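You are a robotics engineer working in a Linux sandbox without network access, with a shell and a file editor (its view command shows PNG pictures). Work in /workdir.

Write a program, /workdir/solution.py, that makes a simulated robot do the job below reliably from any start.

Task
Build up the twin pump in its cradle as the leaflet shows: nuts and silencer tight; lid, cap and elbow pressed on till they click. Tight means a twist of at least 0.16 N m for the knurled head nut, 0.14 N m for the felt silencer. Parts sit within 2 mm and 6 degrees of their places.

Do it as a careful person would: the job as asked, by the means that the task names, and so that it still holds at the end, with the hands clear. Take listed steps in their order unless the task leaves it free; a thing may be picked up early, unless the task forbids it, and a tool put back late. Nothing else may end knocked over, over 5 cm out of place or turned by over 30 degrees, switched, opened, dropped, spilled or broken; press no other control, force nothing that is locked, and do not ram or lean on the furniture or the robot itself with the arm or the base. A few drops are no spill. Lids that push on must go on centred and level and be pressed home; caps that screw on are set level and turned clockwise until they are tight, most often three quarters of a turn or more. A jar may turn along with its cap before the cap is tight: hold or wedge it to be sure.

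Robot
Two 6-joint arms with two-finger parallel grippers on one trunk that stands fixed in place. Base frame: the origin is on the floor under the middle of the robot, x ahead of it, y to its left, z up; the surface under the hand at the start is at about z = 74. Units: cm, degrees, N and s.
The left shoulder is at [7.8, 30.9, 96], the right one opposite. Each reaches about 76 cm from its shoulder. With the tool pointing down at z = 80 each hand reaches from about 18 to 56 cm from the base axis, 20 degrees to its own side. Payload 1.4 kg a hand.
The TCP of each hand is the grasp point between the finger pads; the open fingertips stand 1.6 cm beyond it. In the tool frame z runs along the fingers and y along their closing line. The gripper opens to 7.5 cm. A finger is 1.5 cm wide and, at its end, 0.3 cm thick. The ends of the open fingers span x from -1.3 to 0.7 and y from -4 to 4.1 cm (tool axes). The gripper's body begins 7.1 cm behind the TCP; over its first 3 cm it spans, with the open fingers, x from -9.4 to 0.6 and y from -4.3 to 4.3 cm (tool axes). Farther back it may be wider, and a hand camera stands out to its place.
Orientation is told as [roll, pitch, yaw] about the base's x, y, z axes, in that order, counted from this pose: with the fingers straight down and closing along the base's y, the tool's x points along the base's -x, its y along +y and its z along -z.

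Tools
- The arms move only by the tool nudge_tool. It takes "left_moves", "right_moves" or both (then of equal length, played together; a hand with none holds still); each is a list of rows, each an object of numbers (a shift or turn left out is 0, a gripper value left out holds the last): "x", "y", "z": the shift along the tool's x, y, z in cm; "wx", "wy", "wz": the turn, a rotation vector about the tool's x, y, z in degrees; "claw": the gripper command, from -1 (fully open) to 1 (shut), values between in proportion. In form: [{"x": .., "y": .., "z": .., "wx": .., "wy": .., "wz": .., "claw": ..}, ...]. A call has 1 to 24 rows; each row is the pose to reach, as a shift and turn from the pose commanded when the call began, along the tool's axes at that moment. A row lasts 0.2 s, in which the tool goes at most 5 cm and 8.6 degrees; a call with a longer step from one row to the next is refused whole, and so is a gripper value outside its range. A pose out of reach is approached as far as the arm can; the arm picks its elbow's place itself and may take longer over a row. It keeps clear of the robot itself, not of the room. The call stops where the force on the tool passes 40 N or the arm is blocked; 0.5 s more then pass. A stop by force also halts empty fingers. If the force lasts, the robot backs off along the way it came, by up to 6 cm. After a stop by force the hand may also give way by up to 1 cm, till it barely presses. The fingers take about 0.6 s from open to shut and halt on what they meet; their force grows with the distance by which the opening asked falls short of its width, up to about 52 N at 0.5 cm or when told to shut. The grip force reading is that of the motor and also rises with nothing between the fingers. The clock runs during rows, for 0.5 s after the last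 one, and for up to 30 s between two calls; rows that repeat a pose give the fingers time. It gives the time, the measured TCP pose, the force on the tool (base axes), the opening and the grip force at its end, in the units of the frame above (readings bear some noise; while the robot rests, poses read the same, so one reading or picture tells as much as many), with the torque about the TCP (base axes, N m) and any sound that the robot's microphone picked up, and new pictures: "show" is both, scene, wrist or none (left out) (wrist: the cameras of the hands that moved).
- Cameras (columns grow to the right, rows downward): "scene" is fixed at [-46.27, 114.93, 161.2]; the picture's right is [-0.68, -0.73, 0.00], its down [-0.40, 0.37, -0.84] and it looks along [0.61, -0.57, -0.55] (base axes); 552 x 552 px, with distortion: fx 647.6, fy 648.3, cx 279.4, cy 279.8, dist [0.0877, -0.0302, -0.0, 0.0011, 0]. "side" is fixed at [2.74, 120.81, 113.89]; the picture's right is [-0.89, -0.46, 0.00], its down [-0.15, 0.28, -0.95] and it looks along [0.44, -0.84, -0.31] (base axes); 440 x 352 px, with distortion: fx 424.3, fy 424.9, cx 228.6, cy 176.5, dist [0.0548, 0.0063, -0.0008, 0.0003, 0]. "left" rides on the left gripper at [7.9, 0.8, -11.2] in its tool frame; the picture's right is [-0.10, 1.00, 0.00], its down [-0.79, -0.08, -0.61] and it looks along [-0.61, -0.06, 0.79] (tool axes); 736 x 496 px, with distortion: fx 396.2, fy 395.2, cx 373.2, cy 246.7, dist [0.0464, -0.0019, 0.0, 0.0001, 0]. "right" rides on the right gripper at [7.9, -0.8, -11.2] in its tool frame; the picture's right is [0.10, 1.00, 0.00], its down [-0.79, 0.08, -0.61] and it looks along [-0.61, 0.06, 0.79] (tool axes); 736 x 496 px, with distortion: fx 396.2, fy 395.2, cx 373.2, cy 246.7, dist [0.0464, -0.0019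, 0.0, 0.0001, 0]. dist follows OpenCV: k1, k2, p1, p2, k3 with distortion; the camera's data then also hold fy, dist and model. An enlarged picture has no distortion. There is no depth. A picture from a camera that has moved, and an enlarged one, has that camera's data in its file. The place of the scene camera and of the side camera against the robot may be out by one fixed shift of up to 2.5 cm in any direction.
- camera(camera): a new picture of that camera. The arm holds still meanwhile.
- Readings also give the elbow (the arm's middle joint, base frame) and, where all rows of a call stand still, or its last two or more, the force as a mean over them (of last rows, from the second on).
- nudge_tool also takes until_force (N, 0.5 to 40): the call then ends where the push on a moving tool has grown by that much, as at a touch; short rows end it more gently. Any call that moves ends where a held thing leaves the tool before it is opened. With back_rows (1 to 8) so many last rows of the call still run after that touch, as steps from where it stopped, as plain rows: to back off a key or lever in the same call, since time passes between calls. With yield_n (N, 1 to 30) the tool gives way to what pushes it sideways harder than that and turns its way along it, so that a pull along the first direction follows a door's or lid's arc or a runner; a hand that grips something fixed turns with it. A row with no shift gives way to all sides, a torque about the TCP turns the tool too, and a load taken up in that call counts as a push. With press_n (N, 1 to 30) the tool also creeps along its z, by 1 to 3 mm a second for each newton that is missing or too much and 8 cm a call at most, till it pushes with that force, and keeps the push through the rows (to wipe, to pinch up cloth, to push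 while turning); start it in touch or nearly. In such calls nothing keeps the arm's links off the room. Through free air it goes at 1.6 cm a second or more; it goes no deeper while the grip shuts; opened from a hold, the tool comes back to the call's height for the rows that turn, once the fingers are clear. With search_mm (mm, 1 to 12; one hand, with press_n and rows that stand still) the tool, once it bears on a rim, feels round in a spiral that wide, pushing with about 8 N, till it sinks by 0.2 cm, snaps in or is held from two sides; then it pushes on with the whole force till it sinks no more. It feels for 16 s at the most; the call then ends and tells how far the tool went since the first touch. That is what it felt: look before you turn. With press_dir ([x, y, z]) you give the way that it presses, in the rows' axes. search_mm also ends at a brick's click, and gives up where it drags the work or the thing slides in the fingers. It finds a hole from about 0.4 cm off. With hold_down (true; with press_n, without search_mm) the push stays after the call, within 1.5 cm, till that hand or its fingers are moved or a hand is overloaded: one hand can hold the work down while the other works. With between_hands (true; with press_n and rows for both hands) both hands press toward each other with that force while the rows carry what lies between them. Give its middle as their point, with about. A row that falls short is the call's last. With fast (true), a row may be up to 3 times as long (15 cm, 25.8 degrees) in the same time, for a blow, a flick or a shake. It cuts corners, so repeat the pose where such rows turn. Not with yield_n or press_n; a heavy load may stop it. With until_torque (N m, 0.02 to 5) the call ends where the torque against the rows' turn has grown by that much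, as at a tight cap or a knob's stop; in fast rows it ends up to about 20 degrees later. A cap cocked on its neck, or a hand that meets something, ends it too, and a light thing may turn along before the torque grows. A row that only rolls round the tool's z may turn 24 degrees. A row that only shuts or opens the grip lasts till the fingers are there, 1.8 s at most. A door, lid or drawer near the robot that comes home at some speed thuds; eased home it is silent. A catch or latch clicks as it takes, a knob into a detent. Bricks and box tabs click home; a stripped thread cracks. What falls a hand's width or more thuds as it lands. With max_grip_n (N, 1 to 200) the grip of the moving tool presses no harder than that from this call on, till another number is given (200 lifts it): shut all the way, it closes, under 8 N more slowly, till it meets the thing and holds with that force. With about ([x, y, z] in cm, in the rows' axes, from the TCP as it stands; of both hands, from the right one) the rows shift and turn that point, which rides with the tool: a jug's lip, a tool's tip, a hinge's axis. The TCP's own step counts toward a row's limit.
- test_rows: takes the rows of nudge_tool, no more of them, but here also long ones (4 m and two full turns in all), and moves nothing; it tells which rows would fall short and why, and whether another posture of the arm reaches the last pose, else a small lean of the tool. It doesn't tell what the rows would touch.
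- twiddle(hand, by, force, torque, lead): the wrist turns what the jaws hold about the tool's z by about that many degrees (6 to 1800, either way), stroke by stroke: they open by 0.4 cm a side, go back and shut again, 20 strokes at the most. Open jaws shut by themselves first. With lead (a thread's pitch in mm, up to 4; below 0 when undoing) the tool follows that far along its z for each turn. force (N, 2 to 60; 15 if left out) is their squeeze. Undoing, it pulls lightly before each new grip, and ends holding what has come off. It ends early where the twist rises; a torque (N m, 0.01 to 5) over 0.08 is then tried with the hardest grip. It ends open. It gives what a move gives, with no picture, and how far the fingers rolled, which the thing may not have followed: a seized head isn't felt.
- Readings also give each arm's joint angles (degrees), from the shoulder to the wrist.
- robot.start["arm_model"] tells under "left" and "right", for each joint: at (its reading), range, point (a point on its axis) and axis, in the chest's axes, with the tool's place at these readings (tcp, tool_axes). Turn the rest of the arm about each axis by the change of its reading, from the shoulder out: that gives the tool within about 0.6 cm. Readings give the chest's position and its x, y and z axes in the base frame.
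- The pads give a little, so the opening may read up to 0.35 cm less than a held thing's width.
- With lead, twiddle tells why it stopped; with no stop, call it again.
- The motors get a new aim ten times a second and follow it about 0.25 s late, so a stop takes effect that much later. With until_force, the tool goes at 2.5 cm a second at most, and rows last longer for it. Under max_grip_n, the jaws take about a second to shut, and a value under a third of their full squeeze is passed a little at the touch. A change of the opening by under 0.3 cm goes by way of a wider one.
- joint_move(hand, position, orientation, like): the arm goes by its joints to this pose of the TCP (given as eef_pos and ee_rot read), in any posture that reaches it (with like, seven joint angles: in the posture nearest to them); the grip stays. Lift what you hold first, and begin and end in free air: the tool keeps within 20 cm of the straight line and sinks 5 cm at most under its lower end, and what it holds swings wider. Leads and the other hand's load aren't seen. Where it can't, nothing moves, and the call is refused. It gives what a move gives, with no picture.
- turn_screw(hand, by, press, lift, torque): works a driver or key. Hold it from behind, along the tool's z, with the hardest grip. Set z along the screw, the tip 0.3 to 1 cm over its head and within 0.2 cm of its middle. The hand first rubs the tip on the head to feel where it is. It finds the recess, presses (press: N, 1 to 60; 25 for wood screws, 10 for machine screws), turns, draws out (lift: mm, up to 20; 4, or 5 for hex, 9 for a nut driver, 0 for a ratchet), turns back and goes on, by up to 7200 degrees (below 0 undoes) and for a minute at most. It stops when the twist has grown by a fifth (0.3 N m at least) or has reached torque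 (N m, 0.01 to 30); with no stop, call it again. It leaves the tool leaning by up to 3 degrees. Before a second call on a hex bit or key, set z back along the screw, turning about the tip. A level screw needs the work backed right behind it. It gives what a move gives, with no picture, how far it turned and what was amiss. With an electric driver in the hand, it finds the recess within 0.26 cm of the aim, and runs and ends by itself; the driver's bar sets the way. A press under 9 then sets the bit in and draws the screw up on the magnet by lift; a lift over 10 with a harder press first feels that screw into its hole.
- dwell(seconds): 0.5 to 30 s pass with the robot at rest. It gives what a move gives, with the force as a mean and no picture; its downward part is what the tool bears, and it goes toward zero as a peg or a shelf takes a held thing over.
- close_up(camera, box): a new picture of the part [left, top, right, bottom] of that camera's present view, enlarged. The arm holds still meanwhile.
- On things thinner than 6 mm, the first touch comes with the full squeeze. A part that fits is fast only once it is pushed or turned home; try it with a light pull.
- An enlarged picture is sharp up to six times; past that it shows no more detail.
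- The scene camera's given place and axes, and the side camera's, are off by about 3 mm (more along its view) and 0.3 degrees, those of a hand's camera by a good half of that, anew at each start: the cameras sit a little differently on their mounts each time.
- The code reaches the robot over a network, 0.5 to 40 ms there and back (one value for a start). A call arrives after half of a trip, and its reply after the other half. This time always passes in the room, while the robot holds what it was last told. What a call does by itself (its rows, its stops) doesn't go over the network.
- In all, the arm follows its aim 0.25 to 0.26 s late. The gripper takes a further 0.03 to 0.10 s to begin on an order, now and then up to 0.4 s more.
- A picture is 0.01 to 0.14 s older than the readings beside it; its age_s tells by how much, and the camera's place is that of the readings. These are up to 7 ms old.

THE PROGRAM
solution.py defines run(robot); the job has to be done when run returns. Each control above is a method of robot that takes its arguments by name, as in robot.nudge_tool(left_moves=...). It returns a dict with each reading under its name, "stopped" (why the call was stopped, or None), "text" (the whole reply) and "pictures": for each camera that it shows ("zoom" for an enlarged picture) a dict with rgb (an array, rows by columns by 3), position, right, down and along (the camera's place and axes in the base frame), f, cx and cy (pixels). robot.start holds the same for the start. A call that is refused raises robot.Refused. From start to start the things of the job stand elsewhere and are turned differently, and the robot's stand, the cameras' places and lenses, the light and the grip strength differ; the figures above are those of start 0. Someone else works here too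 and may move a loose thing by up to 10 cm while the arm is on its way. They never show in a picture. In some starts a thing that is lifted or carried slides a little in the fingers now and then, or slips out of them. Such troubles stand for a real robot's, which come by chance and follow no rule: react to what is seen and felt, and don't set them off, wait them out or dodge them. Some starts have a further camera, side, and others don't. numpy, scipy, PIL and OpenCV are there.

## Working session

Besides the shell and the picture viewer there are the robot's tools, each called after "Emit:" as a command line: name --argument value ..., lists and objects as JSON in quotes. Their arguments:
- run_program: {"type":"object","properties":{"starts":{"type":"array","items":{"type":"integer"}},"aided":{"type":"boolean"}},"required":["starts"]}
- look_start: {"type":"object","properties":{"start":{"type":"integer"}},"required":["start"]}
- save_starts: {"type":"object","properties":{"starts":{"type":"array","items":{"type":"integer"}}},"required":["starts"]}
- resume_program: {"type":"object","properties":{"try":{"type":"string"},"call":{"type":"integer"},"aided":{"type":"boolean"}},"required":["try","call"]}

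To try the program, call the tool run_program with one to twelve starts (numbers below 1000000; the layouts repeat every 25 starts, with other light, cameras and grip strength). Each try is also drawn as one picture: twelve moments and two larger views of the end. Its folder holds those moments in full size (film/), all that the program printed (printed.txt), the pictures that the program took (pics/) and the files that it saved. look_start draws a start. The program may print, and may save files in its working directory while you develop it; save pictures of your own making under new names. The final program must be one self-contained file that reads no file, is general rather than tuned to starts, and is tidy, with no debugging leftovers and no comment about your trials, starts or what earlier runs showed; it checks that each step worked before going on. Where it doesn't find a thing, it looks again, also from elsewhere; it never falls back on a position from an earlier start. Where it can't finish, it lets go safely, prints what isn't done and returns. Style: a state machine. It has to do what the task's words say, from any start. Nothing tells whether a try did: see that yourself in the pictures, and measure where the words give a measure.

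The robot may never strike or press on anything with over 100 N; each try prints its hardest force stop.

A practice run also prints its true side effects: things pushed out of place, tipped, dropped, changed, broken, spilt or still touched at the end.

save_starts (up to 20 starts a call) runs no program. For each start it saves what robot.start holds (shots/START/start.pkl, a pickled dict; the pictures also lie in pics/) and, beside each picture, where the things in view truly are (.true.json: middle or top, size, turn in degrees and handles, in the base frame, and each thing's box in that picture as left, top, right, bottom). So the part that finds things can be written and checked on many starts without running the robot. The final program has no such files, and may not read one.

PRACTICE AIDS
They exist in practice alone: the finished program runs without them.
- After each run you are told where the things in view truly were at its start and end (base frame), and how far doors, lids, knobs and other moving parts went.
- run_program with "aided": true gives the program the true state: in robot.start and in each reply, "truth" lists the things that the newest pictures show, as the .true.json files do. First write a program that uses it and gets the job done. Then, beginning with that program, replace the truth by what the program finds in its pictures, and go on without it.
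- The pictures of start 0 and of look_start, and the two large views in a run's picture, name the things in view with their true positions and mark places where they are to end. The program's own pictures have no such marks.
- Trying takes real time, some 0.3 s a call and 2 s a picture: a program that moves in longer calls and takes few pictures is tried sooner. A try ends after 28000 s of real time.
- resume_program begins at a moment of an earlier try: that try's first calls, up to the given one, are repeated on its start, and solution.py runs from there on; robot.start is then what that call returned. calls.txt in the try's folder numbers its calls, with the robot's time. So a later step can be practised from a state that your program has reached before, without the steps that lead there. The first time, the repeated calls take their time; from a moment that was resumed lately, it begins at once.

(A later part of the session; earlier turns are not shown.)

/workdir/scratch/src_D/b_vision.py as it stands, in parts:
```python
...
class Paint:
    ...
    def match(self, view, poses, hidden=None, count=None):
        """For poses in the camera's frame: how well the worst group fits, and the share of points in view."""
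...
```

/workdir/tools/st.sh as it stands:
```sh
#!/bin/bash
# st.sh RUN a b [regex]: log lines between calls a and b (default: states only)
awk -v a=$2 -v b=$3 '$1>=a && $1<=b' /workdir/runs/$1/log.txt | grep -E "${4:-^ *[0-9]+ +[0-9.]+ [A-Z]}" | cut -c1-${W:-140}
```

View /workdir/runs/034_start191/film.png

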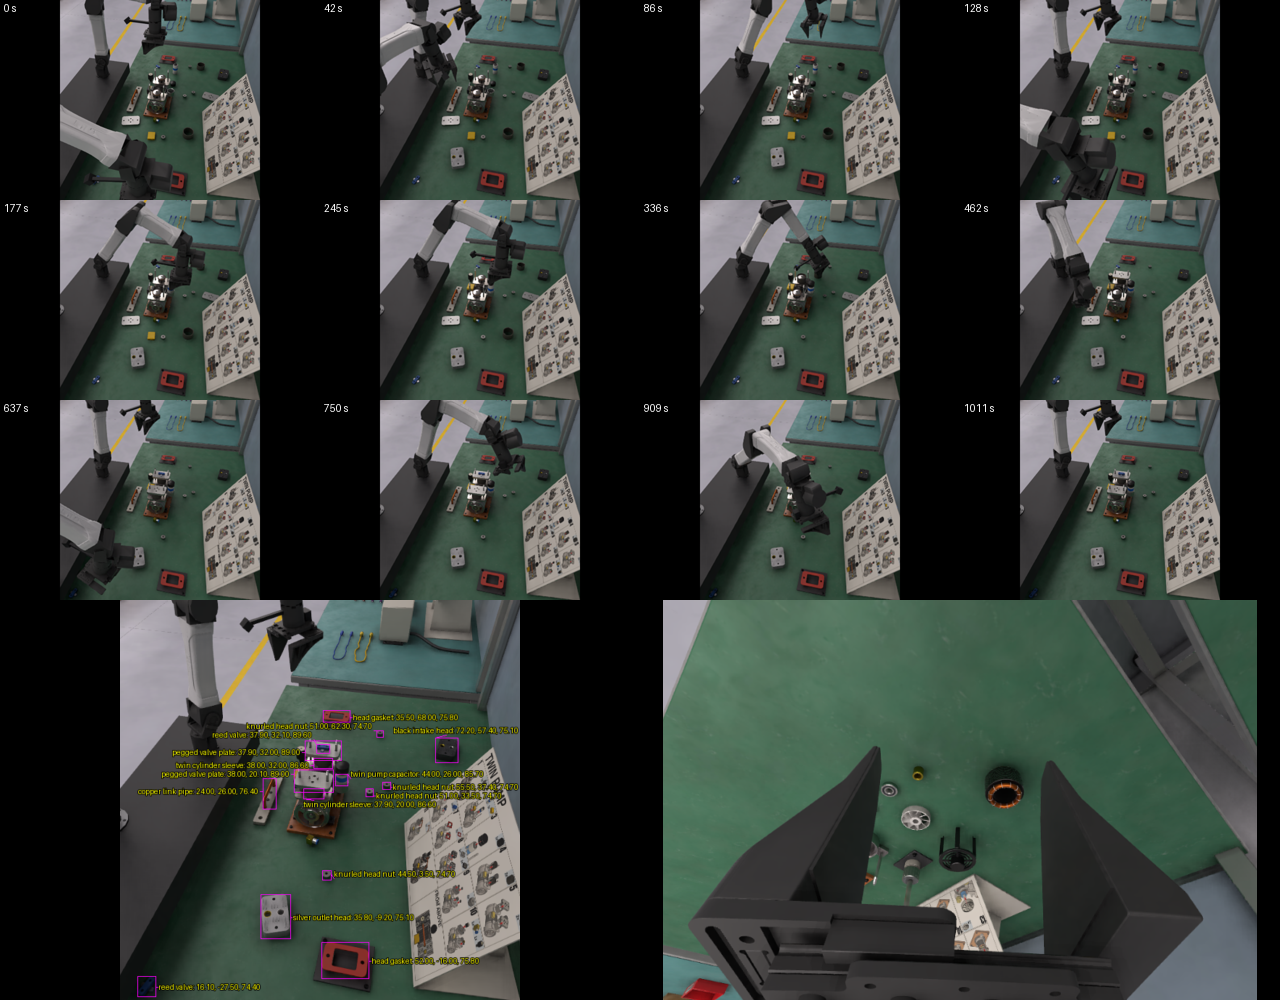

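```bash
cd /workdir && cat src/d_arm.py src/e_route.py | head -c 29000; cat scratch/why.py
```

```text
# ---------------------------------------------------------------- the arms

class Chain:
    """The links of one arm. All methods take any number of postures at once."""

    UPPER, FORE, BEND, WRIST, HAND, ASIDE = 26.4, 25.23, 13.77, 7.39, 16.64, 4.39
    LOW = np.array([-148.0, -88.0, BEND + 11, -88.0, 2.0, -118.0])
    HIGH = np.array([173.0, 118.0, 175.0, 88.0, 178.0, 118.0])

    def __init__(self, side):
        self.sign = 1.0 if side == "right" else -1.0
        self.foot = np.array([6.0, -30.0 * self.sign, 96.0])

    def forward(self, joints):
        """The places and the axes of the joints, and the tool's pose."""
        swing, lift, elbow, nod, sway, roll = np.radians(np.moveaxis(np.asarray(joints, float), -1, 0))[..., None]
        out = np.cos(swing) * [1, 0, 0] + np.sin(swing) * [0, self.sign, 0]
        across = np.cross(UP, out)

        def lean(angle):
            return np.sin(angle) * out + np.cos(angle) * UP
        pitch = lift + elbow + nod
        shoulder = self.foot + 2 * out
        middle = shoulder + self.UPPER * lean(lift)
        wrist = middle + self.FORE * lean(lift + elbow - np.radians(self.BEND))
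        knuckle = wrist + self.WRIST * lean(pitch)
        z = lean(pitch) * np.sin(sway) + across * self.sign * np.cos(sway)
        flat = lean(pitch + np.pi / 2)
        x = flat * np.cos(roll) + np.cross(z, flat) * self.sign * np.sin(roll)
        tool = np.zeros(z.shape[:-1] + (4, 4))
        tool[..., :3, :] = np.stack([x, np.cross(z, x), z, knuckle + self.HAND * z + self.ASIDE * x], -1)
        tool[..., 3, 3] = 1
        places = np.stack([shoulder - 2 * out, shoulder, middle, wrist, knuckle, knuckle], -2)
        axes = np.stack([self.sign * np.cross(out, across), across, across, across, self.sign * flat, self.sign * z], -2)
        return places, axes, tool

    def tool(self, joints):
        return self.forward(joints)[2]

    def solve(self, tool):
        """The joint angles for a pose of the tool; out of reach, the elbow is straight."""
        x, z = tool[..., :3, 0], tool[..., :3, 2]
        knuckle = tool[..., :3, 3] - self.HAND * z - self.ASIDE * x - self.foot
        out = unit(knuckle * [1, 1, 0])
        pitch = np.arctan2((z * out).sum(-1), z[..., 2]) % (2 * np.pi)
        sway = np.arcsin(np.clip((z * np.cross(UP, out)).sum(-1), -1, 1))
        far = (knuckle * out).sum(-1) - 2 - self.WRIST * np.sin(pitch)
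        high = knuckle[..., 2] - self.WRIST * np.cos(pitch)
        fold = (far ** 2 + high ** 2 - self.UPPER ** 2 - self.FORE ** 2) / (2 * self.UPPER * self.FORE)
        fold = np.arccos(np.clip(fold, -1, 1))
        lift = np.arctan2(far, high) - np.arctan2(self.FORE * np.sin(fold), self.UPPER + self.FORE * np.cos(fold))
        elbow = fold + np.radians(self.BEND)
        flat = out * np.cos(pitch)[..., None] - UP * np.sin(pitch)[..., None]
        roll = np.arctan2((x * np.cross(z, flat)).sum(-1), (x * flat).sum(-1))
        return np.degrees(np.stack([self.sign * np.arctan2(out[..., 1], out[..., 0]), lift, elbow, pitch - lift - elbow,
                                    np.pi / 2 - self.sign * sway, self.sign * roll], -1))

    def slack(self, joints):
        """Degrees left to the nearest joint limit."""
        return np.minimum(joints - self.LOW, self.HIGH - joints).min(-1)

    def rates(self, joints, point):
        """How a point that rides with the tool shifts and turns for each joint's degree, in base axes."""
        places, axes, _ = self.forward(joints)
        return np.r_[np.radians(np.cross(axes, point - places)).T, axes.T]

    def torques(self, joints):
        """The torque of the arm's weight on each joint, in N m."""
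        places, axes, tool = self.forward(joints)
        hand = tool[..., :3, :] @ [-2, 0, -12, 1]
        masses = ((places[..., 1:3, :].mean(-2), 1.0, 2), (places[..., 2:4, :].mean(-2), 1.0, 3),
                  (places[..., 4, :], 0.6, 4), (hand, 0.7, 6))
        return sum((np.cross(where[..., None, :] - places, -0.098 * mass * UP) * axes).sum(-1) * (np.arange(6) < count)
                   for where, mass, count in masses)


class Gauge:
    """Kalman filter of how the true arms differ from their readings, and of where the pump stands.

    Per arm it holds the joints' zero errors and their give under load, a step of the arm's foot,
    a step of the tool, and a further step of the tool that holds only near the present posture.
    """

    ZERO, GIVE, FOOT, TOOL, LOCAL = (slice(6 * k, 6 * k + 6) for k in range(5))
    PUMP = slice(60, 66)
    LOCAL_DOUBT = np.array([0.06, 0.06, 0.06, 0.2, 0.2, 0.2])

    def __init__(self):
        doubt = np.r_[[2.6] * 6, 0.01, 0.12, 0.25, 0.5, 0.5, 0.4, 0.15, 0.15, 0.15, 0.3, 0.6, 0.2,
                      0.08, 0.08, 0.12, 0.25, 0.25, 0.25, self.LOCAL_DOUBT]
        state = np.zeros(30)
        state[self.GIVE] = 0.0, 0.03, 0.1, 0.6, 1.0, 0.4
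        self.state = np.r_[state, state, np.zeros(6)]
        self.doubt = np.diag(np.r_[doubt, doubt, np.full(6, 1e-3)] ** 2)
        self.pump_origin = None

    @property
    def pump(self):
        return self.pump_origin @ step(self.state[self.PUMP])

    def place_pump(self, where):
        self.pump_origin = where
        self.state[self.PUMP] = 0
        self.doubt[self.PUMP, :] = self.doubt[:, self.PUMP] = 0
        self.doubt[self.PUMP, self.PUMP] = spread([2, 2, 0.06], [0.1, 0.1, 4])

    def learn(self, rows, total, offset, left):
        """Takes in a result `offset` with covariance `left`, where `total` was its covariance beforehand."""
        gain = self.doubt @ rows.T @ np.linalg.inv(total)
        self.state += gain @ offset
        self.doubt -= gain @ (total - left) @ gain.T
        self.doubt = (self.doubt + self.doubt.T) / 2

    def fade(self, first, keep):
        """Lets the local step of the arm whose states begin at `first` fade after a move."""
        local = np.arange(first + self.LOCAL.start, first + self.LOCAL.stop)
        self.state[local] *= keep
        self.doubt[local, :] *= keep
        self.doubt[:, local] *= keep
        self.doubt[local, local] += (1 - keep ** 2) * self.LOCAL_DOUBT ** 2


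class Arm:
    """One arm: its readings, its true pose, and moves that allow for the friction in its joints."""

    OPEN = 7.5
    TIPS = np.array([0.0, 0.0, 1.5])
    FRICTION = np.array([0.22, 0.72, 0.52, 0.5, 0.5, 0.38])
    PLAY = np.array([0.15, 0.03, 0.0, 0.0, 0.08, 0.03])
    JERK = np.array([0.08, 0.14, 0.14, 0.14, 0.08, 0.12])
    SAG = np.array([0.5, 1.4, 1.3, 1.5, 3.0, 2.0])
    STIFFNESS = np.radians([80, 80, 80, 10, 10, 10])
    SUBSETS = np.array(list(itertools.product((0.0, 1.0), repeat=6)))

    def __init__(self, robot, side, gauge):
        self.robot, self.side, self.gauge = robot, side, gauge
        self.chain = Chain(side)
        self.first = 0 if side == "left" else 30
        self.mount = camera_mount(side)
        self.friction, self.sag = self.FRICTION.copy(), np.zeros(6)
        self.joints, self.clicks = None, 0
        self.take(robot.start)
        self.aim, self.astray = self.joints.copy(), True
        # The joints' errors are known to all but cancel at the fingertips.
        posture = np.array([0.0, 26.0, 94.0, 60.0, 90.0, 0.0])
        rows = self.sensitivity(posture)[:3]
        miss = step_of(inverse(self.true(posture)) @ shifted(self.chain.tool(posture), -0.4 * UP))[:3]
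        total, noise = rows @ gauge.doubt @ rows.T, 0.3 ** 2 * np.eye(3)
        share = total @ np.linalg.inv(total + noise)
        gauge.learn(rows, total, share @ miss, share @ noise)

    # -- readings and true poses

    def take(self, reply):
        turned = Rotation.from_euler("xyz", reply[self.side + "_ee_rot"], degrees=True).as_matrix()
        joints = self.chain.solve(pose(reply[self.side + "_eef_pos"], turned @ DOWNWARD))
        if self.joints is not None:
            self.gauge.fade(self.first, 0.98 * np.exp(-norm(joints - self.joints) / 25))
        self.joints = joints
        self.width = float(reply[self.side + "_width"])
        self.force = np.array(reply[self.side + "_wrist_force"], float)
        self.reply = reply
        heard = reply.get("text", "").partition("heard:")[2]
        self.clicks += "snap" in heard or "click" in heard

    def errors(self, part):
        return self.gauge.state[self.first:self.first + 30][part]

    def foot_step(self):
        foot = pose(self.chain.foot)
        return foot @ step(self.errors(Gauge.FOOT)) @ inverse(foot)

    def bend(self, joints):
        return self.errors(Gauge.ZERO) + self.errors(Gauge.GIVE) * self.chain.torques(joints)

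    def true(self, joints):
        """The tool's true pose at these readings."""
        return self.foot_step() @ self.chain.tool(joints + self.bend(joints)) @ step(
            self.errors(Gauge.TOOL) + self.errors(Gauge.LOCAL))

    def joints_for(self, tool):
        """The readings at which the tool truly has this pose."""
        links = self.chain.solve(inverse(self.foot_step()) @ tool @ inverse(
            step(self.errors(Gauge.TOOL) + self.errors(Gauge.LOCAL))))
        return links - self.bend(links - self.errors(Gauge.ZERO))

    def slack(self, joints):
        return np.minimum(self.chain.slack(joints), (joints + self.bend(joints))[..., 2] - Chain.LOW[2])

    @property
    def links(self):
        """The readings less the play in the gears."""
        return self.joints - self.PLAY * np.clip((self.aim - self.joints) / 0.3, -1, 1)

    @property
    def tool(self):
        return self.true(self.links)

    @property
    def camera(self):
        return self.tool @ self.mount

    def sensitivity(self, joints):
        """How the tool's true pose, as a step in its own frame, changes with the gauge's states."""
        tool = self.true(joints)
        rates = np.kron(np.eye(2), tool[:3, :3].T) @ self.chain.rates(joints + self.bend(joints), tool[:3, 3])
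        rows = np.zeros((6, len(self.gauge.state)))
        rows[:, self.first:self.first + 30] = np.c_[
            rates, rates * self.chain.torques(joints), adjoint(inverse(tool) @ pose(self.chain.foot)), np.eye(6), np.eye(6)]
        return rows

    # -- moves

    def claw(self, width):
        return float(np.clip(1 - 2 * width / self.OPEN, -1, 1))

    def send(self, aims, width=None, **options):
        """Plays these joint aims as rows of one call. False if it was stopped or fell short."""
        back = inverse(self.chain.tool(self.aim))
        rows = [dict(zip(("x", "y", "z", "wx", "wy", "wz"), map(float, step_of(back @ tool))))
                for tool in self.chain.tool(np.array(aims))]
        if width is not None:
            rows = [dict(row, claw=self.claw(width)) for row in rows]
        self.take(self.robot.nudge_tool(**{self.side + "_moves": rows}, **options))
        self.aim = np.array(aims[-1])
        if self.reply["stopped"] or "out of reach" in self.reply["text"] or np.abs(self.aim - self.joints).max() > 14:
            self.aim, self.astray = self.joints.copy(), True
            return False
        return True

    def leads(self, way):
        """How far the aims must run ahead for the joints to move this way against their friction."""
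        return np.where(way == 0, self.aim - self.joints, self.sag + way * self.friction)

    def learn_leads(self, way):
        """Takes note of how far the joints lag after they have moved this way in free air."""
        miss = self.aim - self.joints - self.leads(way)
        usual = miss.clip(-0.4, 0.4)
        self.sag = np.clip(self.sag + 0.15 * usual + 0.7 * (miss - usual).clip(-self.SAG / 2, self.SAG / 2), -self.SAG, self.SAG)
        self.astray = self.astray or (np.abs(self.sag) >= self.SAG).any()
        self.friction = np.clip(self.friction + 0.06 * usual * way, 0.5 * self.FRICTION, 1.6 * self.FRICTION)

    def strain(self, force, point, joints):
        """How far the aims must lie beyond the joints for a point of the tool to push with this force."""
        rates = self.chain.rates(joints, carry(self.chain.tool(joints), point))
        return np.degrees(rates[:3].T @ force) / 100 / self.STIFFNESS

    def follow(self, path, pace=4.0, push=None, **options):
        """Moves through these readings, gently at both ends, at `pace` cm a row at most. False if stopped.

        With `push`, the fingertips bear down with so many newtons all along.
        """
        path, stride = np.r_[[self.joints], path], 3 if options.get("fast") else 1
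        tools = self.chain.tool(path)
        shifts = np.linalg.norm(np.diff(tools[:, :3, 3], axis=0), axis=1)
        turns = Rotation.from_matrix(tools[:-1, :3, :3].transpose(0, 2, 1) @ tools[1:, :3, :3]).magnitude()
        swings = np.abs(np.diff(path[:, :3], axis=0)).max(1)
        needs = [shifts / pace, np.degrees(turns) / min(1.7 * pace + 1, 7.5 * stride), swings / min(1.5 + 2 * pace, 8)]
        run = np.r_[0, np.cumsum(np.max(needs, 0) + 1e-6)]
        ease = 2.5 if path[-1, 2] < 70 and run[-1] > 1.5 else 1.0
        count = int(np.ceil(run[-1] + (1 + ease) / 2))
        speeds = np.minimum(np.minimum(np.arange(count) + 0.5, (np.arange(count)[::-1] + 0.5) / ease), 1.0)
        marks = np.r_[0, np.cumsum(speeds)] * run[-1] / speeds.sum()
        stations = np.stack([np.interp(marks, run, column) for column in path.T], 1)
        aims, turning, change = [], stations[0], np.zeros(6)
        idle = self.aim - self.joints if push is None else self.sag
        for station in stations[1:]:
            moved = np.abs(station - turning) > 0.08
            change = np.where(moved, np.where((station - turning) * change > 0, change, 0) + station - turning, change)
            turning = np.where(moved, station, turning)
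            aims.append(station + np.where(change == 0, idle, self.leads(np.sign(change)))
                        + self.strain(-(push or 0) * UP, self.TIPS, station))
        while len(aims):
            rows = self.short_rows(aims, stride)
            aims = rows[24:]
            if not self.send(rows[:24], **options):
                return False
        if push is None and run[-1] > 3:
            self.learn_leads(np.sign(change) * (np.abs(change) > 1))
        return True

    def short_rows(self, aims, stride=1):
        """Keeps the aims short of the joints' ends, and splits rows that would be refused as too long."""
        rows, pending = [self.aim], list(np.clip(aims, Chain.LOW - 1.5, Chain.HIGH + 1.5)[::-1])
        while pending:
            move = step_of(inverse(self.chain.tool(rows[-1])) @ self.chain.tool(pending[-1]))
            if max(norm(move[:3]) / 4.8, norm(move[3:]) / 8.4) > stride:
                pending.append((rows[-1] + pending[-1]) / 2)
            else:
                rows.append(pending.pop())
        return rows[1:]

    def glide(self, goal, pace=1.5, **options):
        """Moves the tool straight to a true pose. False if it was stopped."""
        return self.follow(self.joints_for(between(self.tool, goal)), pace, **options)

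    def eased(self, tools):
        """The readings along these poses, as far as they go, with the tool leaning outward where the arm needs it."""
        across = np.cross(unit((tools[0, :3, 3] - self.chain.foot) * [1, 1, 0]), UP) @ tools[0, :3, :3]
        joints = self.joints_for(tools[:, None] @ np.array([swung(self.TIPS, lean * across) for lean in range(25)]))
        fits = self.slack(joints) > min(self.slack(self.joints) - 0.3, 1.0)
        count = max(np.argmin(np.r_[fits.any(1), False]), 1)
        return joints[np.arange(count), np.maximum.accumulate(fits.argmax(1))[:count]]

    def miss(self, goal, point):
        """What is left to go, in base axes, at a point of the tool."""
        tool = self.tool
        return np.r_[carry(goal, point) - carry(tool, point), turn_of(goal[:3, :3] @ tool[:3, :3].T)]

    def rates(self, point):
        return self.chain.rates(self.joints, carry(self.chain.tool(self.joints), point))

    def best_change(self, miss, point, scales):
        """The change of the joints that best removes the miss, sparing joints whose jerks would do more harm."""
        rates = self.rates(point) / scales[:, None]
        used = rates * self.SUBSETS[:, None, :]
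        changes = np.linalg.solve(used.transpose(0, 2, 1) @ used + 0.02 * np.eye(6),
                                  (used.transpose(0, 2, 1) @ (miss / scales))[..., None])[..., 0]
        costs = ((changes @ rates.T - miss / scales) ** 2).sum(1) + self.SUBSETS @ ((self.JERK * rates) ** 2).sum(0)
        return changes[np.argmin(costs[1:]) + 1]

    def creep(self, goal, point, scales):
        """One small move toward a true pose, in free air."""
        change = self.best_change(self.miss(goal, point), point, scales)
        before, way = self.joints, np.sign(change)
        aim = self.links + change + self.leads(way) + self.PLAY * way
        aim = np.where(way * (aim - self.aim) < np.abs(change) * 0.6, self.aim + 0.6 * change, aim)
        self.send(self.short_rows([np.where(way == 0, self.aim, aim)]))
        self.learn_leads(way * (way * (self.joints - before) > 0.25))

    def settle(self, goal, point=(0, 0, 0), across=0.06, along=0.12, angle=1.0, tries=8):
        """Brings a point of the tool to its place in free air, within these bounds. True if it got there."""
        scales = np.array([across, across, along, angle, angle, 0.7 * angle])
        for attempt in range(tries + 1):
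            miss = self.miss(goal, point) / scales
            if max(norm(miss[:2]), abs(miss[2]), norm(miss[3:])) < 1 + 0.08 * attempt:
                return True
            if attempt < tries:
                self.creep(goal, point, scales)
        return False

    def bear(self, force, point):
        """Makes a point of the tool push with this force, in base axes, from where it is."""
        aim = self.joints + self.sag + self.strain(force, point, self.joints)
        self.send(self.short_rows([(self.aim + aim) / 2, aim]))

    def relax(self):
        self.bear(np.zeros(3), self.TIPS)

    def grip(self, width, rows=1):
        self.send([self.aim] * rows, width)

    def regain(self):
        """Makes the aim known again after the robot has moved it by itself. Needs free air."""
        aim = self.chain.tool(self.aim)
        angles = Rotation.from_matrix(aim[:3, :3] @ DOWNWARD).as_euler("xyz", degrees=True)
        with contextlib.suppress(self.robot.Refused):
            self.take(self.robot.joint_move(hand=self.side, position=aim[:3, 3].tolist(), orientation=angles.tolist(),
                                            like=list(self.reply[self.side + "_joint angles"])))
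            self.astray, self.sag = False, np.zeros(6)

    # -- pictures

    def picture(self):
        return View(self.robot.camera(camera=self.side)["pictures"][self.side])

    def close_up(self, lens, points, sharpness=55.0):
        """An enlarged picture of these points of the camera's frame, with at most so many pixels to the cm."""
        pixels = lens.project(points).clip(0, lens.size - 1)
        least = lens.focal[0] / (sharpness * points[:, 2].mean())
        size = np.clip(max((np.ptp(pixels, axis=0) / lens.size).max() * 1.1, least), 0.17, 1) * lens.size
        corner = np.clip((pixels.min(0) + pixels.max(0) - size) / 2, 0, lens.size - size)
        box = [int(value) for value in np.r_[corner, corner + size]]
        return View(self.robot.close_up(camera=self.side, box=box)["pictures"]["zoom"])


# ---------------------------------------------------------------- room to move

class Space:
    """The room that an arm has among obstacles, with a given opening and load."""

    ROOMY, HIGH = 1.7, 7.8

    def __init__(self, arm, obstacles, width, load=None):
        self.arm, self.obstacles = arm, obstacles
        self.hand = self.centres, self.radii = hand_balls(arm.side, width)
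        self.low = self.centres[:, 2] > -0.5
        if load is not None:
            self.centres = np.r_[self.centres, load]
            self.radii = np.r_[self.radii, np.zeros(len(load))]
            self.low = np.r_[self.low, np.ones(len(load), bool)]

    def gaps(self, joints, enough=ROOMY, graze=0.0):
        """The narrowest gap at each posture. Fingertips and load may come `graze` nearer to the table."""
        return np.minimum(*self.room(joints, enough, graze))

    def room(self, joints, enough=ROOMY, graze=0.0):
        """For each posture, the gap to the obstacles and the height over the table."""
        tools = self.arm.true(joints)
        centres = self.centres @ tools[:, :3, :3].transpose(0, 2, 1) + tools[:, None, :3, 3]
        places, axes, _ = self.arm.chain.forward(joints)
        motor = -self.arm.chain.sign * axes[:, 4]
        links = [places[:, 2] + share * (places[:, 3] - places[:, 2]) for share in (0.3, 0.5, 0.7, 0.85, 1.0)]
        links += [places[:, 3:5].mean(1), places[:, 4] + 3.5 * motor, places[:, 4] + 6.5 * motor]
        centres = np.concatenate([centres, np.stack(links, 1)], 1)
        radii = np.r_[self.radii, np.full(len(links), 4.6)]
        above = centres[..., 2] - radii - TABLE + graze * np.r_[self.low, np.zeros(len(links))]
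        gaps = np.minimum(self.obstacles.gaps(centres, radii, enough).min(1), self.own_gaps(joints, enough))
        return gaps, above.min(1)

    def own_gaps(self, joints, enough):
        """How near the hand comes to the trunk and to its own arm, by the readings, as the robot itself judges it."""
        (centres, radii), (places, _, tools) = self.hand, self.arm.chain.forward(joints)
        centres = centres @ tools[:, :3, :3].transpose(0, 2, 1) + tools[:, None, :3, 3]
        upper, offsets = unit(places[:, 2:3] - places[:, 1:2]), centres - places[:, 1:2]
        along = (offsets * upper).sum(2, keepdims=True).clip(0, Chain.UPPER)
        gaps = [np.linalg.norm(offsets - along * upper, axis=2) - radii - 5.5,
                np.linalg.norm((centres - self.arm.chain.foot)[..., :2], axis=2) - radii - 6.6,
                TRUNK.gaps(centres, radii, enough + 0.9) - 0.9]
        return np.min(gaps, (0, 2))

    def route(self, start, goal):
        """Readings along a clear way between two postures, or None."""
        ends = np.array([start, goal])
        end_gaps, end_heights = self.room(ends)
        end_places = self.arm.chain.tool(ends)[:, :3, 3]
        if end_gaps[1] < -0.4 or self.arm.slack(goal) < -1.5:
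            return None

        def leg(a, b):
            count = int(np.abs((b - a) * [1.0, 1.0, 0.8, 0.5, 0.4, 0.3]).max() / 1.2) + 1
            return a + np.outer(np.arange(1, count + 1) / count, b - a)

        def clear(joints):
            away = np.linalg.norm(self.arm.chain.tool(joints)[:, None, :3, 3] - end_places, axis=2)
            gaps, heights = self.room(joints)
            roomy = gaps >= np.minimum((end_gaps - 0.15 + 0.15 * away).min(1), self.ROOMY - 0.2)
            high = heights >= np.minimum((end_heights - 0.5 + 0.25 * away).min(1), self.HIGH)
            return roomy & high & (self.arm.slack(joints) > min(self.arm.slack(ends).min() - 0.1, 0))

        if clear(leg(start, goal)).all():
            return leg(start, goal)
        random = np.random.default_rng(0)
        for count, wander in ((60, 1.0), (150, 1.6)):
            nodes = start + np.outer(random.uniform(-0.5, 1.5, count).clip(0, 1), goal - start)
            change = random.normal(size=(count, 6)) * [4, 0, 9, 6, 4, 8] * wander
            change[:, 1] = -random.uniform(2, 32 * wander, count)
            change[:, 3] -= change[:, 1] * random.uniform(0.3, 1, count) + change[:, 2]
            nodes = nodes + change
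            raised = np.array([shifted(tool, UP * rise) for tool in self.arm.true(ends) for rise in (2, 4, 7, 11, 16)])
            nodes = np.r_[self.arm.joints_for(raised), nodes]
            nodes = nodes[self.arm.slack(nodes) > 3]
            nodes = np.r_[ends, nodes[clear(nodes)]]
            lengths = np.linalg.norm((nodes[:, None] - nodes) * [1.0, 1.0, 0.8, 0.5, 0.4, 0.3], axis=2) + 4
            lengths[0, 1] = lengths[1, 0] = np.inf
            checked = set()
            for _ in range(4 * count):
                total, before = dijkstra(np.where(np.isfinite(lengths), lengths, 0), indices=1, return_predecessors=True)
                if not np.isfinite(total[0]):
                    break
                stops = [0]
                while stops[-1] != 1:
                    stops.append(before[stops[-1]])
                for a, b in zip(stops, stops[1:]):
                    if (a, b) not in checked and not clear(leg(nodes[a], nodes[b])).all():
                        lengths[a, b] = lengths[b, a] = np.inf
                        break
                    checked.add((a, b))
                else:
                    return np.concatenate([leg(nodes[a], nodes[b]) for a, b in zip(stops, stops[1:])])
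        return None

from replay import *
def why(job,part,grasps=None,top=14):
    B=job.bench; out=[]
    groups={'furn':B.furniture(),'pump':Shape().add(B.assembly(),B.gauge.pump,False),'fix':Shape()}
    for f,w in B.fixtures: groups['fix'].add(f,w,False)
    for p in B.loose:
        if p is not part and norm(p.place-part.place)<25: groups['%s%s'%(p.kind.name,p.place[:2].round())]=Shape().add(p.kind.shape,p.pose,False)
    for h in job.hands:
        for g in grasps or part.kind.grasps(Planner.TILTS):
            for w in part.kind.alike(part.level):
                t=g.tool(w); J=h.joints_for(np.array([withdrawn(t,1.5,z) for z in np.linspace(0,8.5,5)])); sl=h.slack(J)
                if sl.min()<-6: continue
                sp=Space(h,Shape(),g.wide); own=sp.own_gaps(J,1.2); T=h.true(J); C=sp.centres@T[:,:3,:3].transpose(0,2,1)+T[:,None,:3,3]
                res=[('own',own.min(),None)]
                for n,s in groups.items():
                    G=s.gaps(C,sp.radii,1.2); k=np.unravel_index(G.argmin(),G.shape); res.append((n,G.min(),(k[0],sp.centres[k[1]].round(1).tolist())))
                res.append(('table',(C[...,2]-sp.radii-TABLE+2*sp.low).min(),None))
                res.append(('all',Space(h,B.obstacles(part),g.wide).gaps(J,1.2,2.0).min()+1e-3,None))
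                res.sort(key=lambda r:r[1]); out.append((min(res[0][1],(sl.min()-2)*.3+.3),h.side,g.width,g.tilt,g.sway,round(heading(-t[:3,0])),sl.min().round(1),[(r[0],round(r[1],2),r[2]) for r in res[:2]]))
    out.sort(key=lambda o:-o[0])
    for o in out[:top]: print(*[round(x,2) if isinstance(x,float) else x for x in o[1:]])
if __name__=='__main__':
    job=at('032_start165',83); part=Part(ELBOW,pose([33.3,21.2,TABLE],yaw=82)); print(part.place-job.bench.gauge.pump[:3,3],yaw_of(part.pose))
    why(job,part)
```

```bash
cd /workdir && W=150 tools/st.sh 034_start193 1445 1535 . | grep -v "fit pump\|settle" | head -110
```

```text
1445 1808.5 CHOOSE nut  cpu 183
1445 1808.5 APPROACH nut left nut at [ 46.  -21.8] tilt 40 cost 5.1 -> seat cpu 184
1447 1814.7    grip 3.56 -> 3.57 0.10
1450 1821.3    scan 4 sure 3 [('nut', [39.0, 64.0])]
1451 1821.3    fit nut 0.96 116 [ 0.01  0.24 -0.    0.04  0.03  0.01]
1451 1821.3 TAKE nut  cpu 185
1453 1824.0    fit nut 0.95 116 [ 0.35  0.14  0.12  0.04 -0.06  0.02]
1462 1832.8    sink 0.97 2.90 [ 45.7  -22.2   72.88] [ 7.6 -8.5  2.5] 2
1463 1833.7    grip 2.56 -> 2.54 0.00
1464 1834.7    grip 0.00 -> 2.00 50.10
1466 1836.8    fit nut 0.87 80 [ 0.07  0.02 -0.04 -0.25  0.48 -0.06]
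1466 1836.8    hold [ 0.07  0.02 -0.04 -0.25  0.48 -0.06]
1466 1836.8 BRING nut  cpu 185
1469 1843.8    regain False [-0.09 -0.29  0.16  0.7   0.71  0.61]
1470 1843.8    fit nut 0.67 83 [ 0.05  0.03 -0.04  0.02  0.38 -0.11]
1470 1843.8    fit nut 0.69 79 [ 0.25  0.01 -0.1  -0.13  0.42 -0.04]
1470 1843.8    hold [ 0.05  0.03 -0.04  0.02  0.38 -0.11]
1470 1843.8 INSERT nut  cpu 186
1476 1848.0    fit nut 0.79 82 [ 0.07  0.04 -0.05  0.02  0.48 -0.14]
1476 1848.0    hold [ 0.07  0.04 -0.05  0.02  0.48 -0.14]
1478 1849.9    sink 0.25 0.47 [-3.42 -5.93 18.33  0.5   0.12 60.36] [-1.3  2.2  0.6] 2
1479 1850.7    sink 0.25 0.01 [-3.36 -5.91 18.32  0.5   0.   60.41] [-2.2  0.2  2.4] 2
1480 1851.4    sink 0.25 0.01 [-3.39 -5.88 18.31  0.53  0.07 60.69] [-3.8  3.7  2.2] 2
1481 1852.3    bear [-0. -0. -5.] [-3.44 -5.91 18.25  0.45  0.16 60.63] [-1.6  0.1  3.8] 2
1482 1853.3    bear [-0. -0. -7.] [-3.49 -5.96 18.21  0.29  0.31 60.64] [-1.3  1.6  6.2] 2
1483 1854.3    bear [0. 0. 0.] [-3.36 -6.02 18.37  0.4  -0.2  60.46] [ 4.1 -4.5  3.2] 2
1490 1859.3    fit nut 0.83 81 [ 0.07  0.03 -0.05 -0.14  0.4  -0.11]
1490 1859.3    hold [ 0.07  0.03 -0.05 -0.14  0.4  -0.11]
1491 1860.5    sink 0.25 0.29 [-3.38 -5.94 18.43  0.81 -0.04 60.26] [-2.2  2.1 -1.7] 2
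1492 1861.2    sink 0.25 0.05 [-3.45 -6.01 18.38  0.78 -0.13 60.54] [-0.6  2.8  1.3] 2
1493 1861.9    sink 0.25 0.02 [-3.37 -5.96 18.36  0.79  0.36 59.88] [-1.3 -1.8  4.3] 2
1494 1862.7    sink 0.25 0.03 [-3.38 -5.94 18.33  0.78  0.34 59.87] [-3.2  0.8  4.1] 2
1495 1863.6    bear [-0. -0. -5.] [-3.4  -5.96 18.34  0.76  0.31 59.89] [ 2.1 -3.4  7.1] 2
1496 1864.5    bear [-0. -0. -7.] [-3.45 -6.07 18.27  0.64  0.54 59.74] [ 1.5 -1.3  8.2] 2
1497 1865.5    bear [0. 0. 0.] [-3.36 -5.86 18.41  1.03  0.49 59.9 ] [-2.   1.2 -0.1] 2
1507 1872.8    fit nut 0.81 81 [ 0.07  0.03 -0.05 -0.18  0.44 -0.12]
1507 1872.8    hold [ 0.07  0.03 -0.05 -0.18  0.44 -0.12]
1511 1876.2    sink 0.25 0.28 [-3.36 -5.9  18.5  -0.25 -0.   60.48] [-0.9 -0.8  1.9] 2
1512 1877.0    sink 0.25 0.15 [-3.42 -5.92 18.34  0.15  0.34 60.37] [-0.4  2.7  0.7] 2
1513 1877.7    sink 0.25 0.02 [-3.46 -5.87 18.32  0.46  0.28 60.58] [-4.   5.9  0.2] 2
1514 1878.4    sink 0.25 0.02 [-3.43 -5.88 18.3   0.66  0.52 60.54] [-5.   4.   1.9] 2
1515 1879.4    bear [-0. -0. -5.] [-3.45 -5.98 18.31  0.65  0.37 60.38] [0.6 0.4 5.7] 2
1516 1880.3    bear [-0. -0. -7.] [-3.38 -5.92 18.26  0.34  0.43 60.8 ] [ 0.6 -1.3  7.4] 2
1517 1881.2    bear [0. 0. 0.] [-3.31 -5.8  18.4   0.68  0.24 60.74] [ 0.8 -2.   1.1] 2
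1522 1884.9    fit nut 0.81 82 [ 0.07  0.04 -0.05 -0.11  0.43 -0.13]
1522 1884.9    hold [ 0.07  0.04 -0.05 -0.11  0.43 -0.13]
1525 1887.4    sink 0.25 0.23 [-3.42 -5.98 18.69 -0.18 -0.21 60.28] [-1.9  0.8  0.7] 2
1526 1888.2    sink 0.25 0.27 [-3.49 -5.97 18.42  0.11  0.22 60.42] [-1.4  2.   0.2] 2
1527 1888.9    sink 0.25 0.07 [-3.39 -6.01 18.35  0.18  0.27 60.24] [-1.3 -0.6  2.7] 2
1528 1889.6    sink 0.25 0.04 [-3.41 -6.03 18.31  0.23  0.36 60.25] [-3.7  2.9  3.4] 2
1529 1890.3    sink 0.25 0.02 [-3.39 -6.06 18.29  0.41  0.27 60.19] [-3.1  2.8  5.5] 2
1530 1891.3    bear [-0. -0. -5.] [-3.5  -5.94 18.28  0.36  0.56 60.32] [-5.2  4.9  2.9] 2
1531 1892.2    bear [-0. -0. -7.] [-3.47 -6.08 18.25  0.2   0.46 60.12] [ 0.9 -1.9  7.2] 2
1532 1893.2    bear [0. 0. 0.] [-3.34 -5.88 18.42  0.47  0.12 60.3 ] [ 3.4 -5.3  3.1] 2
1533 1894.3 TROUBLE insert
1533 1894.3 RECOVER nut  cpu 188
1534 1895.2    bear [0. 0. 0.] [-3.34 -5.93 19.18  0.43 -0.15 60.1 ] [ 0.4 -0.9  0.2] 2
```

```bash
cd /workdir && W=150 tools/st.sh 034_start193 1452 1464 . ; cat tools/tx.py; ./py tools/tx.py 034_start193 1454 1464 2>&1 | cut -c1-220; W=150 tools/st.sh 034_start193 775 800 . | grep -v "fit pump"
```

```text
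1453 1824.0    fit nut 0.95 116 [ 0.35  0.14  0.12  0.04 -0.06  0.02]
1458 1829.8    settle False [ 0.48 -0.56  1.04  0.16 -1.71  0.02]
1461 1832.1    settle False [ 0.05  0.52 -1.    2.67  0.07  0.3 ]
1462 1832.8    sink 0.97 2.90 [ 45.7  -22.2   72.88] [ 7.6 -8.5  2.5] 2
1463 1833.7    grip 2.56 -> 2.54 0.00
1464 1834.7    grip 0.00 -> 2.00 50.10
"""tx.py RUN from to [side]: compact view of replies"""
import sys,glob,re
R=sorted(glob.glob('/workdir/runs/%s*'%sys.argv[1]),key=len)[0]; a,b=int(sys.argv[2]),int(sys.argv[3])
for blk in re.split(r'(?m)^#(?=\d+ )',open(R+'/texts.txt').read())[1:]:
    n=int(blk.split()[0])
    if a<=n<=b:
        L=blk.strip().split('\n'); side=sys.argv[4] if len(sys.argv)>4 else 'left' if 'left' in L[0] else 'right'
        d=dict(l.split(': ',1) for l in L[1:] if ': ' in l)
        rest=[l for l in L[1:] if not re.match(r'(left_|right_|time_s|chest)',l)]
        print(L[0].replace('nudge_tool ','').replace("_moves'",'').replace("'",''),d['time_s'],*[d[side+'_'+k] for k in('eef_pos','ee_rot','wrist_force')],'tz',d[side+'_ft_torque'].split(',')[2][:-1],'w',d[side+'_width'],d[side+'_finger_force'],' | '.join(rest)[:300])
1454 {left: 8} 1826.4 [45.26, -23.13, 77.51] [-0.5, -44.6, -75.1] [5.8, -6.7, 9.0] tz  0.03 w 3.56 0.1 left joints allow a turn about the tool's z of: [100.0, -10.0] | stops so far: 1, the hardest at 40 N
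1455 {left: 1} 1827.1 [45.79, -23.69, 78.53] [0.3, -46.6, -75.6] [-14.8, 19.7, 17.7] tz  0.25 w 3.55 0.0 left joints allow a turn about the tool's z of: [100.0, -10.0] | stops so far: 1, the hardest at 40 N
1456 {left: 1} 1828.1 [45.62, -23.15, 77.51] [-0.4, -45.3, -74.9] [7.2, -8.6, -1.9] tz  0.0 w 3.58 0.1 left joints allow a turn about the tool's z of: [100.0, -10.0] | stops so far: 2, the hardest at 40 N | stopped in ro
1457 {left: 1} 1828.9 [45.83, -23.83, 79.06] [-0.4, -47.6, -75.2] [6.0, -5.6, -1.4] tz  0.04 w 3.58 0.1 left joints allow a turn about the tool's z of: [100.0, 0.0] | stops so far: 2, the hardest at 40 N
1458 {left: 1} 1829.8 [45.25, -23.05, 77.25] [-2.1, -45.0, -73.7] [10.5, -12.1, -3.3] tz  0.03 w 3.57 0.1 left joints allow a turn about the tool's z of: [100.0, -10.0] | stops so far: 2, the hardest at 40 N
1459 {left: 1} 1830.5 [45.68, -23.47, 78.18] [-0.8, -46.6, -74.7] [-10.8, 12.6, 1.9] tz  0.04 w 3.58 0.0 left joints allow a turn about the tool's z of: [100.0, -10.0] | stops so far: 2, the hardest at 40 N
1460 {left: 1} 1831.3 [45.42, -23.9, 77.91] [1.2, -46.4, -75.9] [11.4, -12.9, -4.3] tz  -0.06 w 3.58 0.0 left joints allow a turn about the tool's z of: [100.0, -20.0] | stops so far: 2, the hardest at 40 N
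1461 {left: 1} 1832.1 [45.73, -23.95, 79.08] [-0.8, -48.0, -74.8] [0.2, -1.1, 0.2] tz  -0.03 w 3.58 0.1 left joints allow a turn about the tool's z of: [100.0, -10.0] | stops so far: 2, the hardest at 40 N
1462 {left: 1} 1832.8 [45.08, -23.24, 76.14] [-3.5, -45.7, -72.7] [7.6, -8.5, 2.5] tz  0.19 w 3.57 0.1 left joints allow a turn about the tool's z of: [100.0, -130.0] | stops so far: 2, the hardest at 40 N
1463 {left: 1} 1833.7 [45.71, -23.86, 77.72] [-1.7, -47.8, -73.9] [10.2, -12.8, 2.0] tz  0.16 w 2.54 0.0 left joints allow a turn about the tool's z of: [100.0, -130.0] | stops so far: 2, the hardest at 40 N
1464 {left: 1} 1834.7 [45.63, -23.77, 77.72] [-1.6, -47.9, -73.9] [6.5, -8.6, 2.1] tz  0.08 w 2.0 50.1 left joints allow a turn about the tool's z of: [100.0, -130.0] | stops so far: 2, the hardest at 40 N
 776  866.6    fit black head 0.45 197 [-0.09  0.43 -0.09 -0.22  0.24  0.38]
 776  866.6    see False [62.78 68.19 73.97] -48.31 tips [61.81 66.93 76.66]
 778  868.5    fit black head 0.68 114 [-0.59  2.63  0.    0.05  0.22  0.41]
 778  868.5    see True [63.06 68.24 74.  ] -47.92 tips [60.2  64.27 74.66]
 779  869.6    bear [0. 0. 0.] [60.26 64.32 74.88] [-3.7 -2.  -0.9] 2
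 780  871.4 CHOOSE black head  cpu 82
 780  871.4 APPROACH black head left black head at [63.1 68.2] tilt 50 cost 13.9 -> drag [ -3.4 -12.6] dip 0.3 cpu 86
 782  877.2    scan 9 sure 8 [('nut', [39.0, 64.0])]
 783  877.2    fit black head 0.93 137 [ 0.01  0.75  0.   -0.22 -0.23 -0.86]
 783  877.2 CHOOSE black head  cpu 86
 783  877.2 APPROACH black head left black head at [63.6 68.7] tilt 50 cost 14.0 -> drag [ -3.4 -12.6] dip 0.3 cpu 90
 785  882.7    scan 9 sure 8 [('nut', [39.0, 64.0])]
 786  882.7    fit black head 0.95 146 [-0.12  0.08  0.08 -0.09 -0.1   0.18]
 786  882.7 DRAG black head  cpu 90
 788  885.0    fit black head 0.93 206 [-0.02  0.16 -0.01 -0.3   0.01  0.01]
 794  890.1    settle False [ 0.16  0.15  0.   -0.37 -0.3   0.07]
 795  890.8    sink 0.39 1.08 [62.66 68.58 76.22] [15.3  6.1  2.1] 2
 796  891.5    sink 0.15 -0.26 [62.81 68.56 76.48] [4.3 1.4 0.8] 2
 797  892.5    bear [-0. -0. -3.] [62.72 68.66 76.47] [15.7  8.4  0.5] 2
 799  893.8    fit black head 0.89 180 [-0.17 -0.05 -0.27 -0.5   0.22 -0.13]
 799  893.8    see True [63.41 68.82 73.92] -48.71 tips [62.54 68.32 76.45]
```

```bash
cd /workdir && cat > scratch/stat.py <<'E'
import re,glob,sys,collections
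rows=[]
for f in sorted(glob.glob('/workdir/runs/%s*/log.txt'%sys.argv[1])):
    cur=None
    for l in open(f):
        m=re.match(r' *(\d+) +([\d.]+) APPROACH (.*?) (left|right) (.*?) at (\[.*?\]) tilt (-?\d+) cost (-?[\d.]+) -> (\S+)',l)
        if m:
            cur=dict(run=f.split('/')[3][-3:],call=int(m[1]),kind=m[5],hand=m[4],at=m[6],tilt=int(m[7]),cost=float(m[8]),to=m[9] if m[9] in('seat','drag') else 'stage',unsettled=0,states=[],relax=0,fitted=0); rows.append(cur); continue
        if not cur: continue
        m=re.match(r' *(\d+) +([\d.]+) ([A-Z_]+) ',l)
        if m: cur['states'].append(m[3])
        if 'settle False' in l: cur['unsettled']+=1
        if cur['states'] and cur['states'][-1]=='INSERT' and 'bear [0. 0. 0.]' in l: cur['relax']+=1
for r in rows:
    if r['to']=='seat' and 'TAKE' in r['states'] and (r['cost']>3 or r['relax']>1 or r['unsettled']>1 or 'TROUBLE' in r['states'] or 'INSPECT' in r['states'] or 'RETAKE' in r['states']):
        print(r['run'],r['call'],r['kind'],r['at'],'tilt',r['tilt'],'cost',r['cost'],'uns',r['unsettled'],'tries',r['relax'],[s for s in r['states'] if s in('TROUBLE','INSPECT','RETAKE','SET_DOWN')])
print(collections.Counter((r['to'],) for r in rows if len(r['states'])>1))
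E
./py scratch/stat.py 034
```

```text
186 130 lid [50.7  3. ] tilt 20 cost 1.5 uns 0 tries 0 ['TROUBLE']
186 367 sleeve [35.2 55.9] tilt 0 cost 2.5 uns 3 tries 1 []
186 639 reed valve [32.5 45.4] tilt 0 cost 1.2 uns 2 tries 1 []
186 719 gasket [40.7 68.2] tilt 20 cost 3.7 uns 1 tries 1 []
186 788 gasket [45.6  5.9] tilt 10 cost 2.3 uns 2 tries 1 []
187 575 gasket [40.5 63.3] tilt 10 cost 3.3 uns 2 tries 1 []
187 1073 nut [51.3 36.8] tilt 10 cost 2.2 uns 2 tries 1 []
187 1498 pipe [28.9 20.9] tilt 10 cost 3.2 uns 0 tries 1 []
188 90 capacitor [43.2 49.5] tilt 0 cost 0.3 uns 3 tries 1 []
188 168 lid [29.6 -4.3] tilt 10 cost 1.2 uns 2 tries 1 []
188 247 sleeve [61.7 37.9] tilt 20 cost 3.4 uns 2 tries 1 []
188 485 reed valve [56.5 24.9] tilt 0 cost 1.3 uns 2 tries 1 []
188 610 gasket [39.5 63.8] tilt 10 cost 3.4 uns 0 tries 1 []
188 675 gasket [ 31.3 -12.5] tilt 10 cost 2.3 uns 2 tries 1 []
188 824 silver head [42.9 -5.8] tilt 10 cost 0.7 uns 2 tries 1 []
188 868 nut [42.6  2.9] tilt 0 cost 1.0 uns 2 tries 1 []
188 1105 nut [56.2 19.6] tilt 10 cost 1.9 uns 3 tries 1 []
188 1275 nut [63.3 57.1] tilt 40 cost 2.8 uns 2 tries 1 []
188 1440 silencer [24.1 50.8] tilt 0 cost 0.6 uns 3 tries 1 []
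189 140 lid [52.  7.] tilt 10 cost 1.3 uns 2 tries 1 []
189 263 sleeve [59.4 20.4] tilt 20 cost 3.4 uns 2 tries 1 []
189 480 gasket [34.7 68.3] tilt 0 cost 3.2 uns 1 tries 1 []
189 748 nut [39.3 59. ] tilt 0 cost 0.9 uns 2 tries 1 []
189 1032 nut [25.5 -5.8] tilt 0 cost 0.9 uns 2 tries 1 []
191 196 sleeve [55.3  8. ] tilt 20 cost 3.4 uns 1 tries 1 []
191 274 sleeve [43.4 52. ] tilt 0 cost 1.9 uns 3 tries 1 []
192 60 capacitor [ 57.6 -24.3] tilt 20 cost 0.8 uns 2 tries 1 []
192 104 lid [ 41.1 -68.6] tilt 20 cost 1.6 uns 2 tries 1 []
192 237 sleeve [ 49.4 -45.9] tilt 0 cost 2.2 uns 2 tries 1 []
192 581 gasket [ 35.5 -65.3] tilt 0 cost 2.0 uns 3 tries 1 []
192 761 nut [ 32.6 -10.9] tilt 0 cost 1.1 uns 2 tries 1 []
192 924 nut [ 46.8 -57.9] tilt 0 cost 1.1 uns 2 tries 1 []
192 1084 nut [41.5 -6.8] tilt 0 cost 1.1 uns 2 tries 1 []
192 1261 nut [ 31.5 -63.2] tilt 0 cost 0.9 uns 2 tries 1 []
192 1430 silencer [60.8 -8.2] tilt 30 cost 1.8 uns 1 tries 2 []
193 94 capacitor [41.  43.5] tilt 0 cost 0.0 uns 1 tries 2 []
193 244 sleeve [29.1 52.3] tilt 0 cost 1.8 uns 2 tries 1 []
193 287 sleeve [60.8 33.5] tilt 20 cost 3.4 uns 1 tries 1 []
193 365 valve plate [33.5 -9.5] tilt 0 cost 0.5 uns 3 tries 1 []
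193 512 reed valve [45.3 12.4] tilt 0 cost 1.0 uns 0 tries 2 []
193 600 gasket [34.4 68.3] tilt 0 cost 3.0 uns 2 tries 1 []
193 680 gasket [37.5 -3.6] tilt 0 cost 1.9 uns 2 tries 1 []
193 1286 nut [54.1 64.8] tilt 30 cost 2.1 uns 2 tries 1 []
193 1445 nut [ 46.  -21.8] tilt 40 cost 5.1 uns 5 tries 8 ['TROUBLE', 'TROUBLE', 'SET_DOWN']
193 1787 elbow~1 [46.  45.4] tilt 15 cost 4.9 uns 4 tries 8 ['TROUBLE', 'TROUBLE', 'SET_DOWN']
194 130 lid [35.5 -2.9] tilt 10 cost 1.1 uns 2 tries 1 []
194 416 valve plate [55.6 36.6] tilt 10 cost 0.9 uns 0 tries 2 []
194 607 reed valve [53.2 15.6] tilt 0 cost 3.4 uns 2 tries 1 []
194 650 gasket [40.  63.1] tilt 10 cost 3.3 uns 1 tries 1 []
194 1086 nut [42.2 -1.1] tilt 0 cost 1.0 uns 2 tries 1 []
194 1391 nut [23.4  1.3] tilt 0 cost 0.9 uns 3 tries 1 []
194 1581 silencer [47.1 44. ] tilt 0 cost 0.8 uns 2 tries 1 []
195 113 lid [33.  -7.6] tilt 10 cost 1.2 uns 1 tries 8 ['TROUBLE', 'TROUBLE', 'SET_DOWN']
195 363 cap [50.9 65.3] tilt 20 cost 2.8 uns 3 tries 1 []
195 413 sleeve [58.6 20.4] tilt 20 cost 4.1 uns 2 tries 1 []
195 489 sleeve [33.2 -5. ] tilt 0 cost 2.8 uns 2 tries 1 []
195 576 valve plate [54.  39.7] tilt 10 cost 1.0 uns 2 tries 1 []
195 741 gasket [40.1 63.6] tilt 10 cost 3.3 uns 0 tries 1 []
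195 1234 nut [38.1 72.8] tilt 20 cost 2.2 uns 2 tries 1 []
195 1551 silencer [41.8 45.7] tilt 0 cost 0.8 uns 2 tries 1 []
195 1632 pipe [28.6 21.3] tilt 10 cost 3.5 uns 1 tries 1 []
196 64 capacitor [41.1 51.1] tilt 10 cost 0.4 uns 0 tries 2 []
196 218 sleeve [62.1 31.2] tilt 20 cost 3.0 uns 2 tries 1 []
196 415 valve plate [45.3  0.7] tilt 10 cost 0.9 uns 3 tries 3 []
196 504 reed valve [33.1 47. ] tilt 0 cost 1.3 uns 0 tries 2 []
196 643 gasket [40.6 63.3] tilt 10 cost 3.3 uns 1 tries 1 []
196 714 gasket [43.3  0.9] tilt 10 cost 2.2 uns 2 tries 2 []
196 902 nut [22.4 41.9] tilt 0 cost 1.8 uns 2 tries 1 []
196 1035 nut [55.5  3.5] tilt 20 cost 2.0 uns 3 tries 1 []
196 1161 nut [59.1 66.1] tilt 40 cost 3.1 uns 5 tries 1 []
196 1620 pipe [28.5 21.4] tilt 10 cost 3.4 uns 1 tries 1 []
197 222 sleeve [57.9 19.7] tilt 0 cost 3.2 uns 3 tries 1 []
197 496 gasket [34.  68.4] tilt 0 cost 3.0 uns 2 tries 1 []
197 712 silver head [29.7 -5.4] tilt 0 cost 0.2 uns 3 tries 1 []
198 54 capacitor [38.  73.1] tilt 20 cost 0.8 uns 2 tries 1 []
198 164 lid [56.7 15.7] tilt 20 cost 1.7 uns 2 tries 1 []
198 213 cap [28.7 60.3] tilt 0 cost 1.5 uns 2 tries 1 []
198 259 sleeve [51.2 42.3] tilt 0 cost 2.1 uns 2 tries 1 []
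198 310 sleeve [61.4 39. ] tilt 20 cost 3.0 uns 2 tries 1 []
198 503 reed valve [58.9 24.5] tilt 20 cost 2.7 uns 2 tries 1 []
198 546 gasket [39.2 64.7] tilt 0 cost 3.0 uns 2 tries 1 []
198 622 gasket [39.2 -8.6] tilt 10 cost 2.3 uns 2 tries 1 []
198 802 black head [50.5 56. ] tilt 0 cost 1.4 uns 2 tries 2 []
198 891 silver head [47.9  0.5] tilt 10 cost 1.6 uns 1 tries 2 []
198 1227 nut [ 44.9 -18.8] tilt 40 cost 3.1 uns 1 tries 1 []
Counter({('seat',): 232, ('stage',): 80, ('drag',): 28})
```

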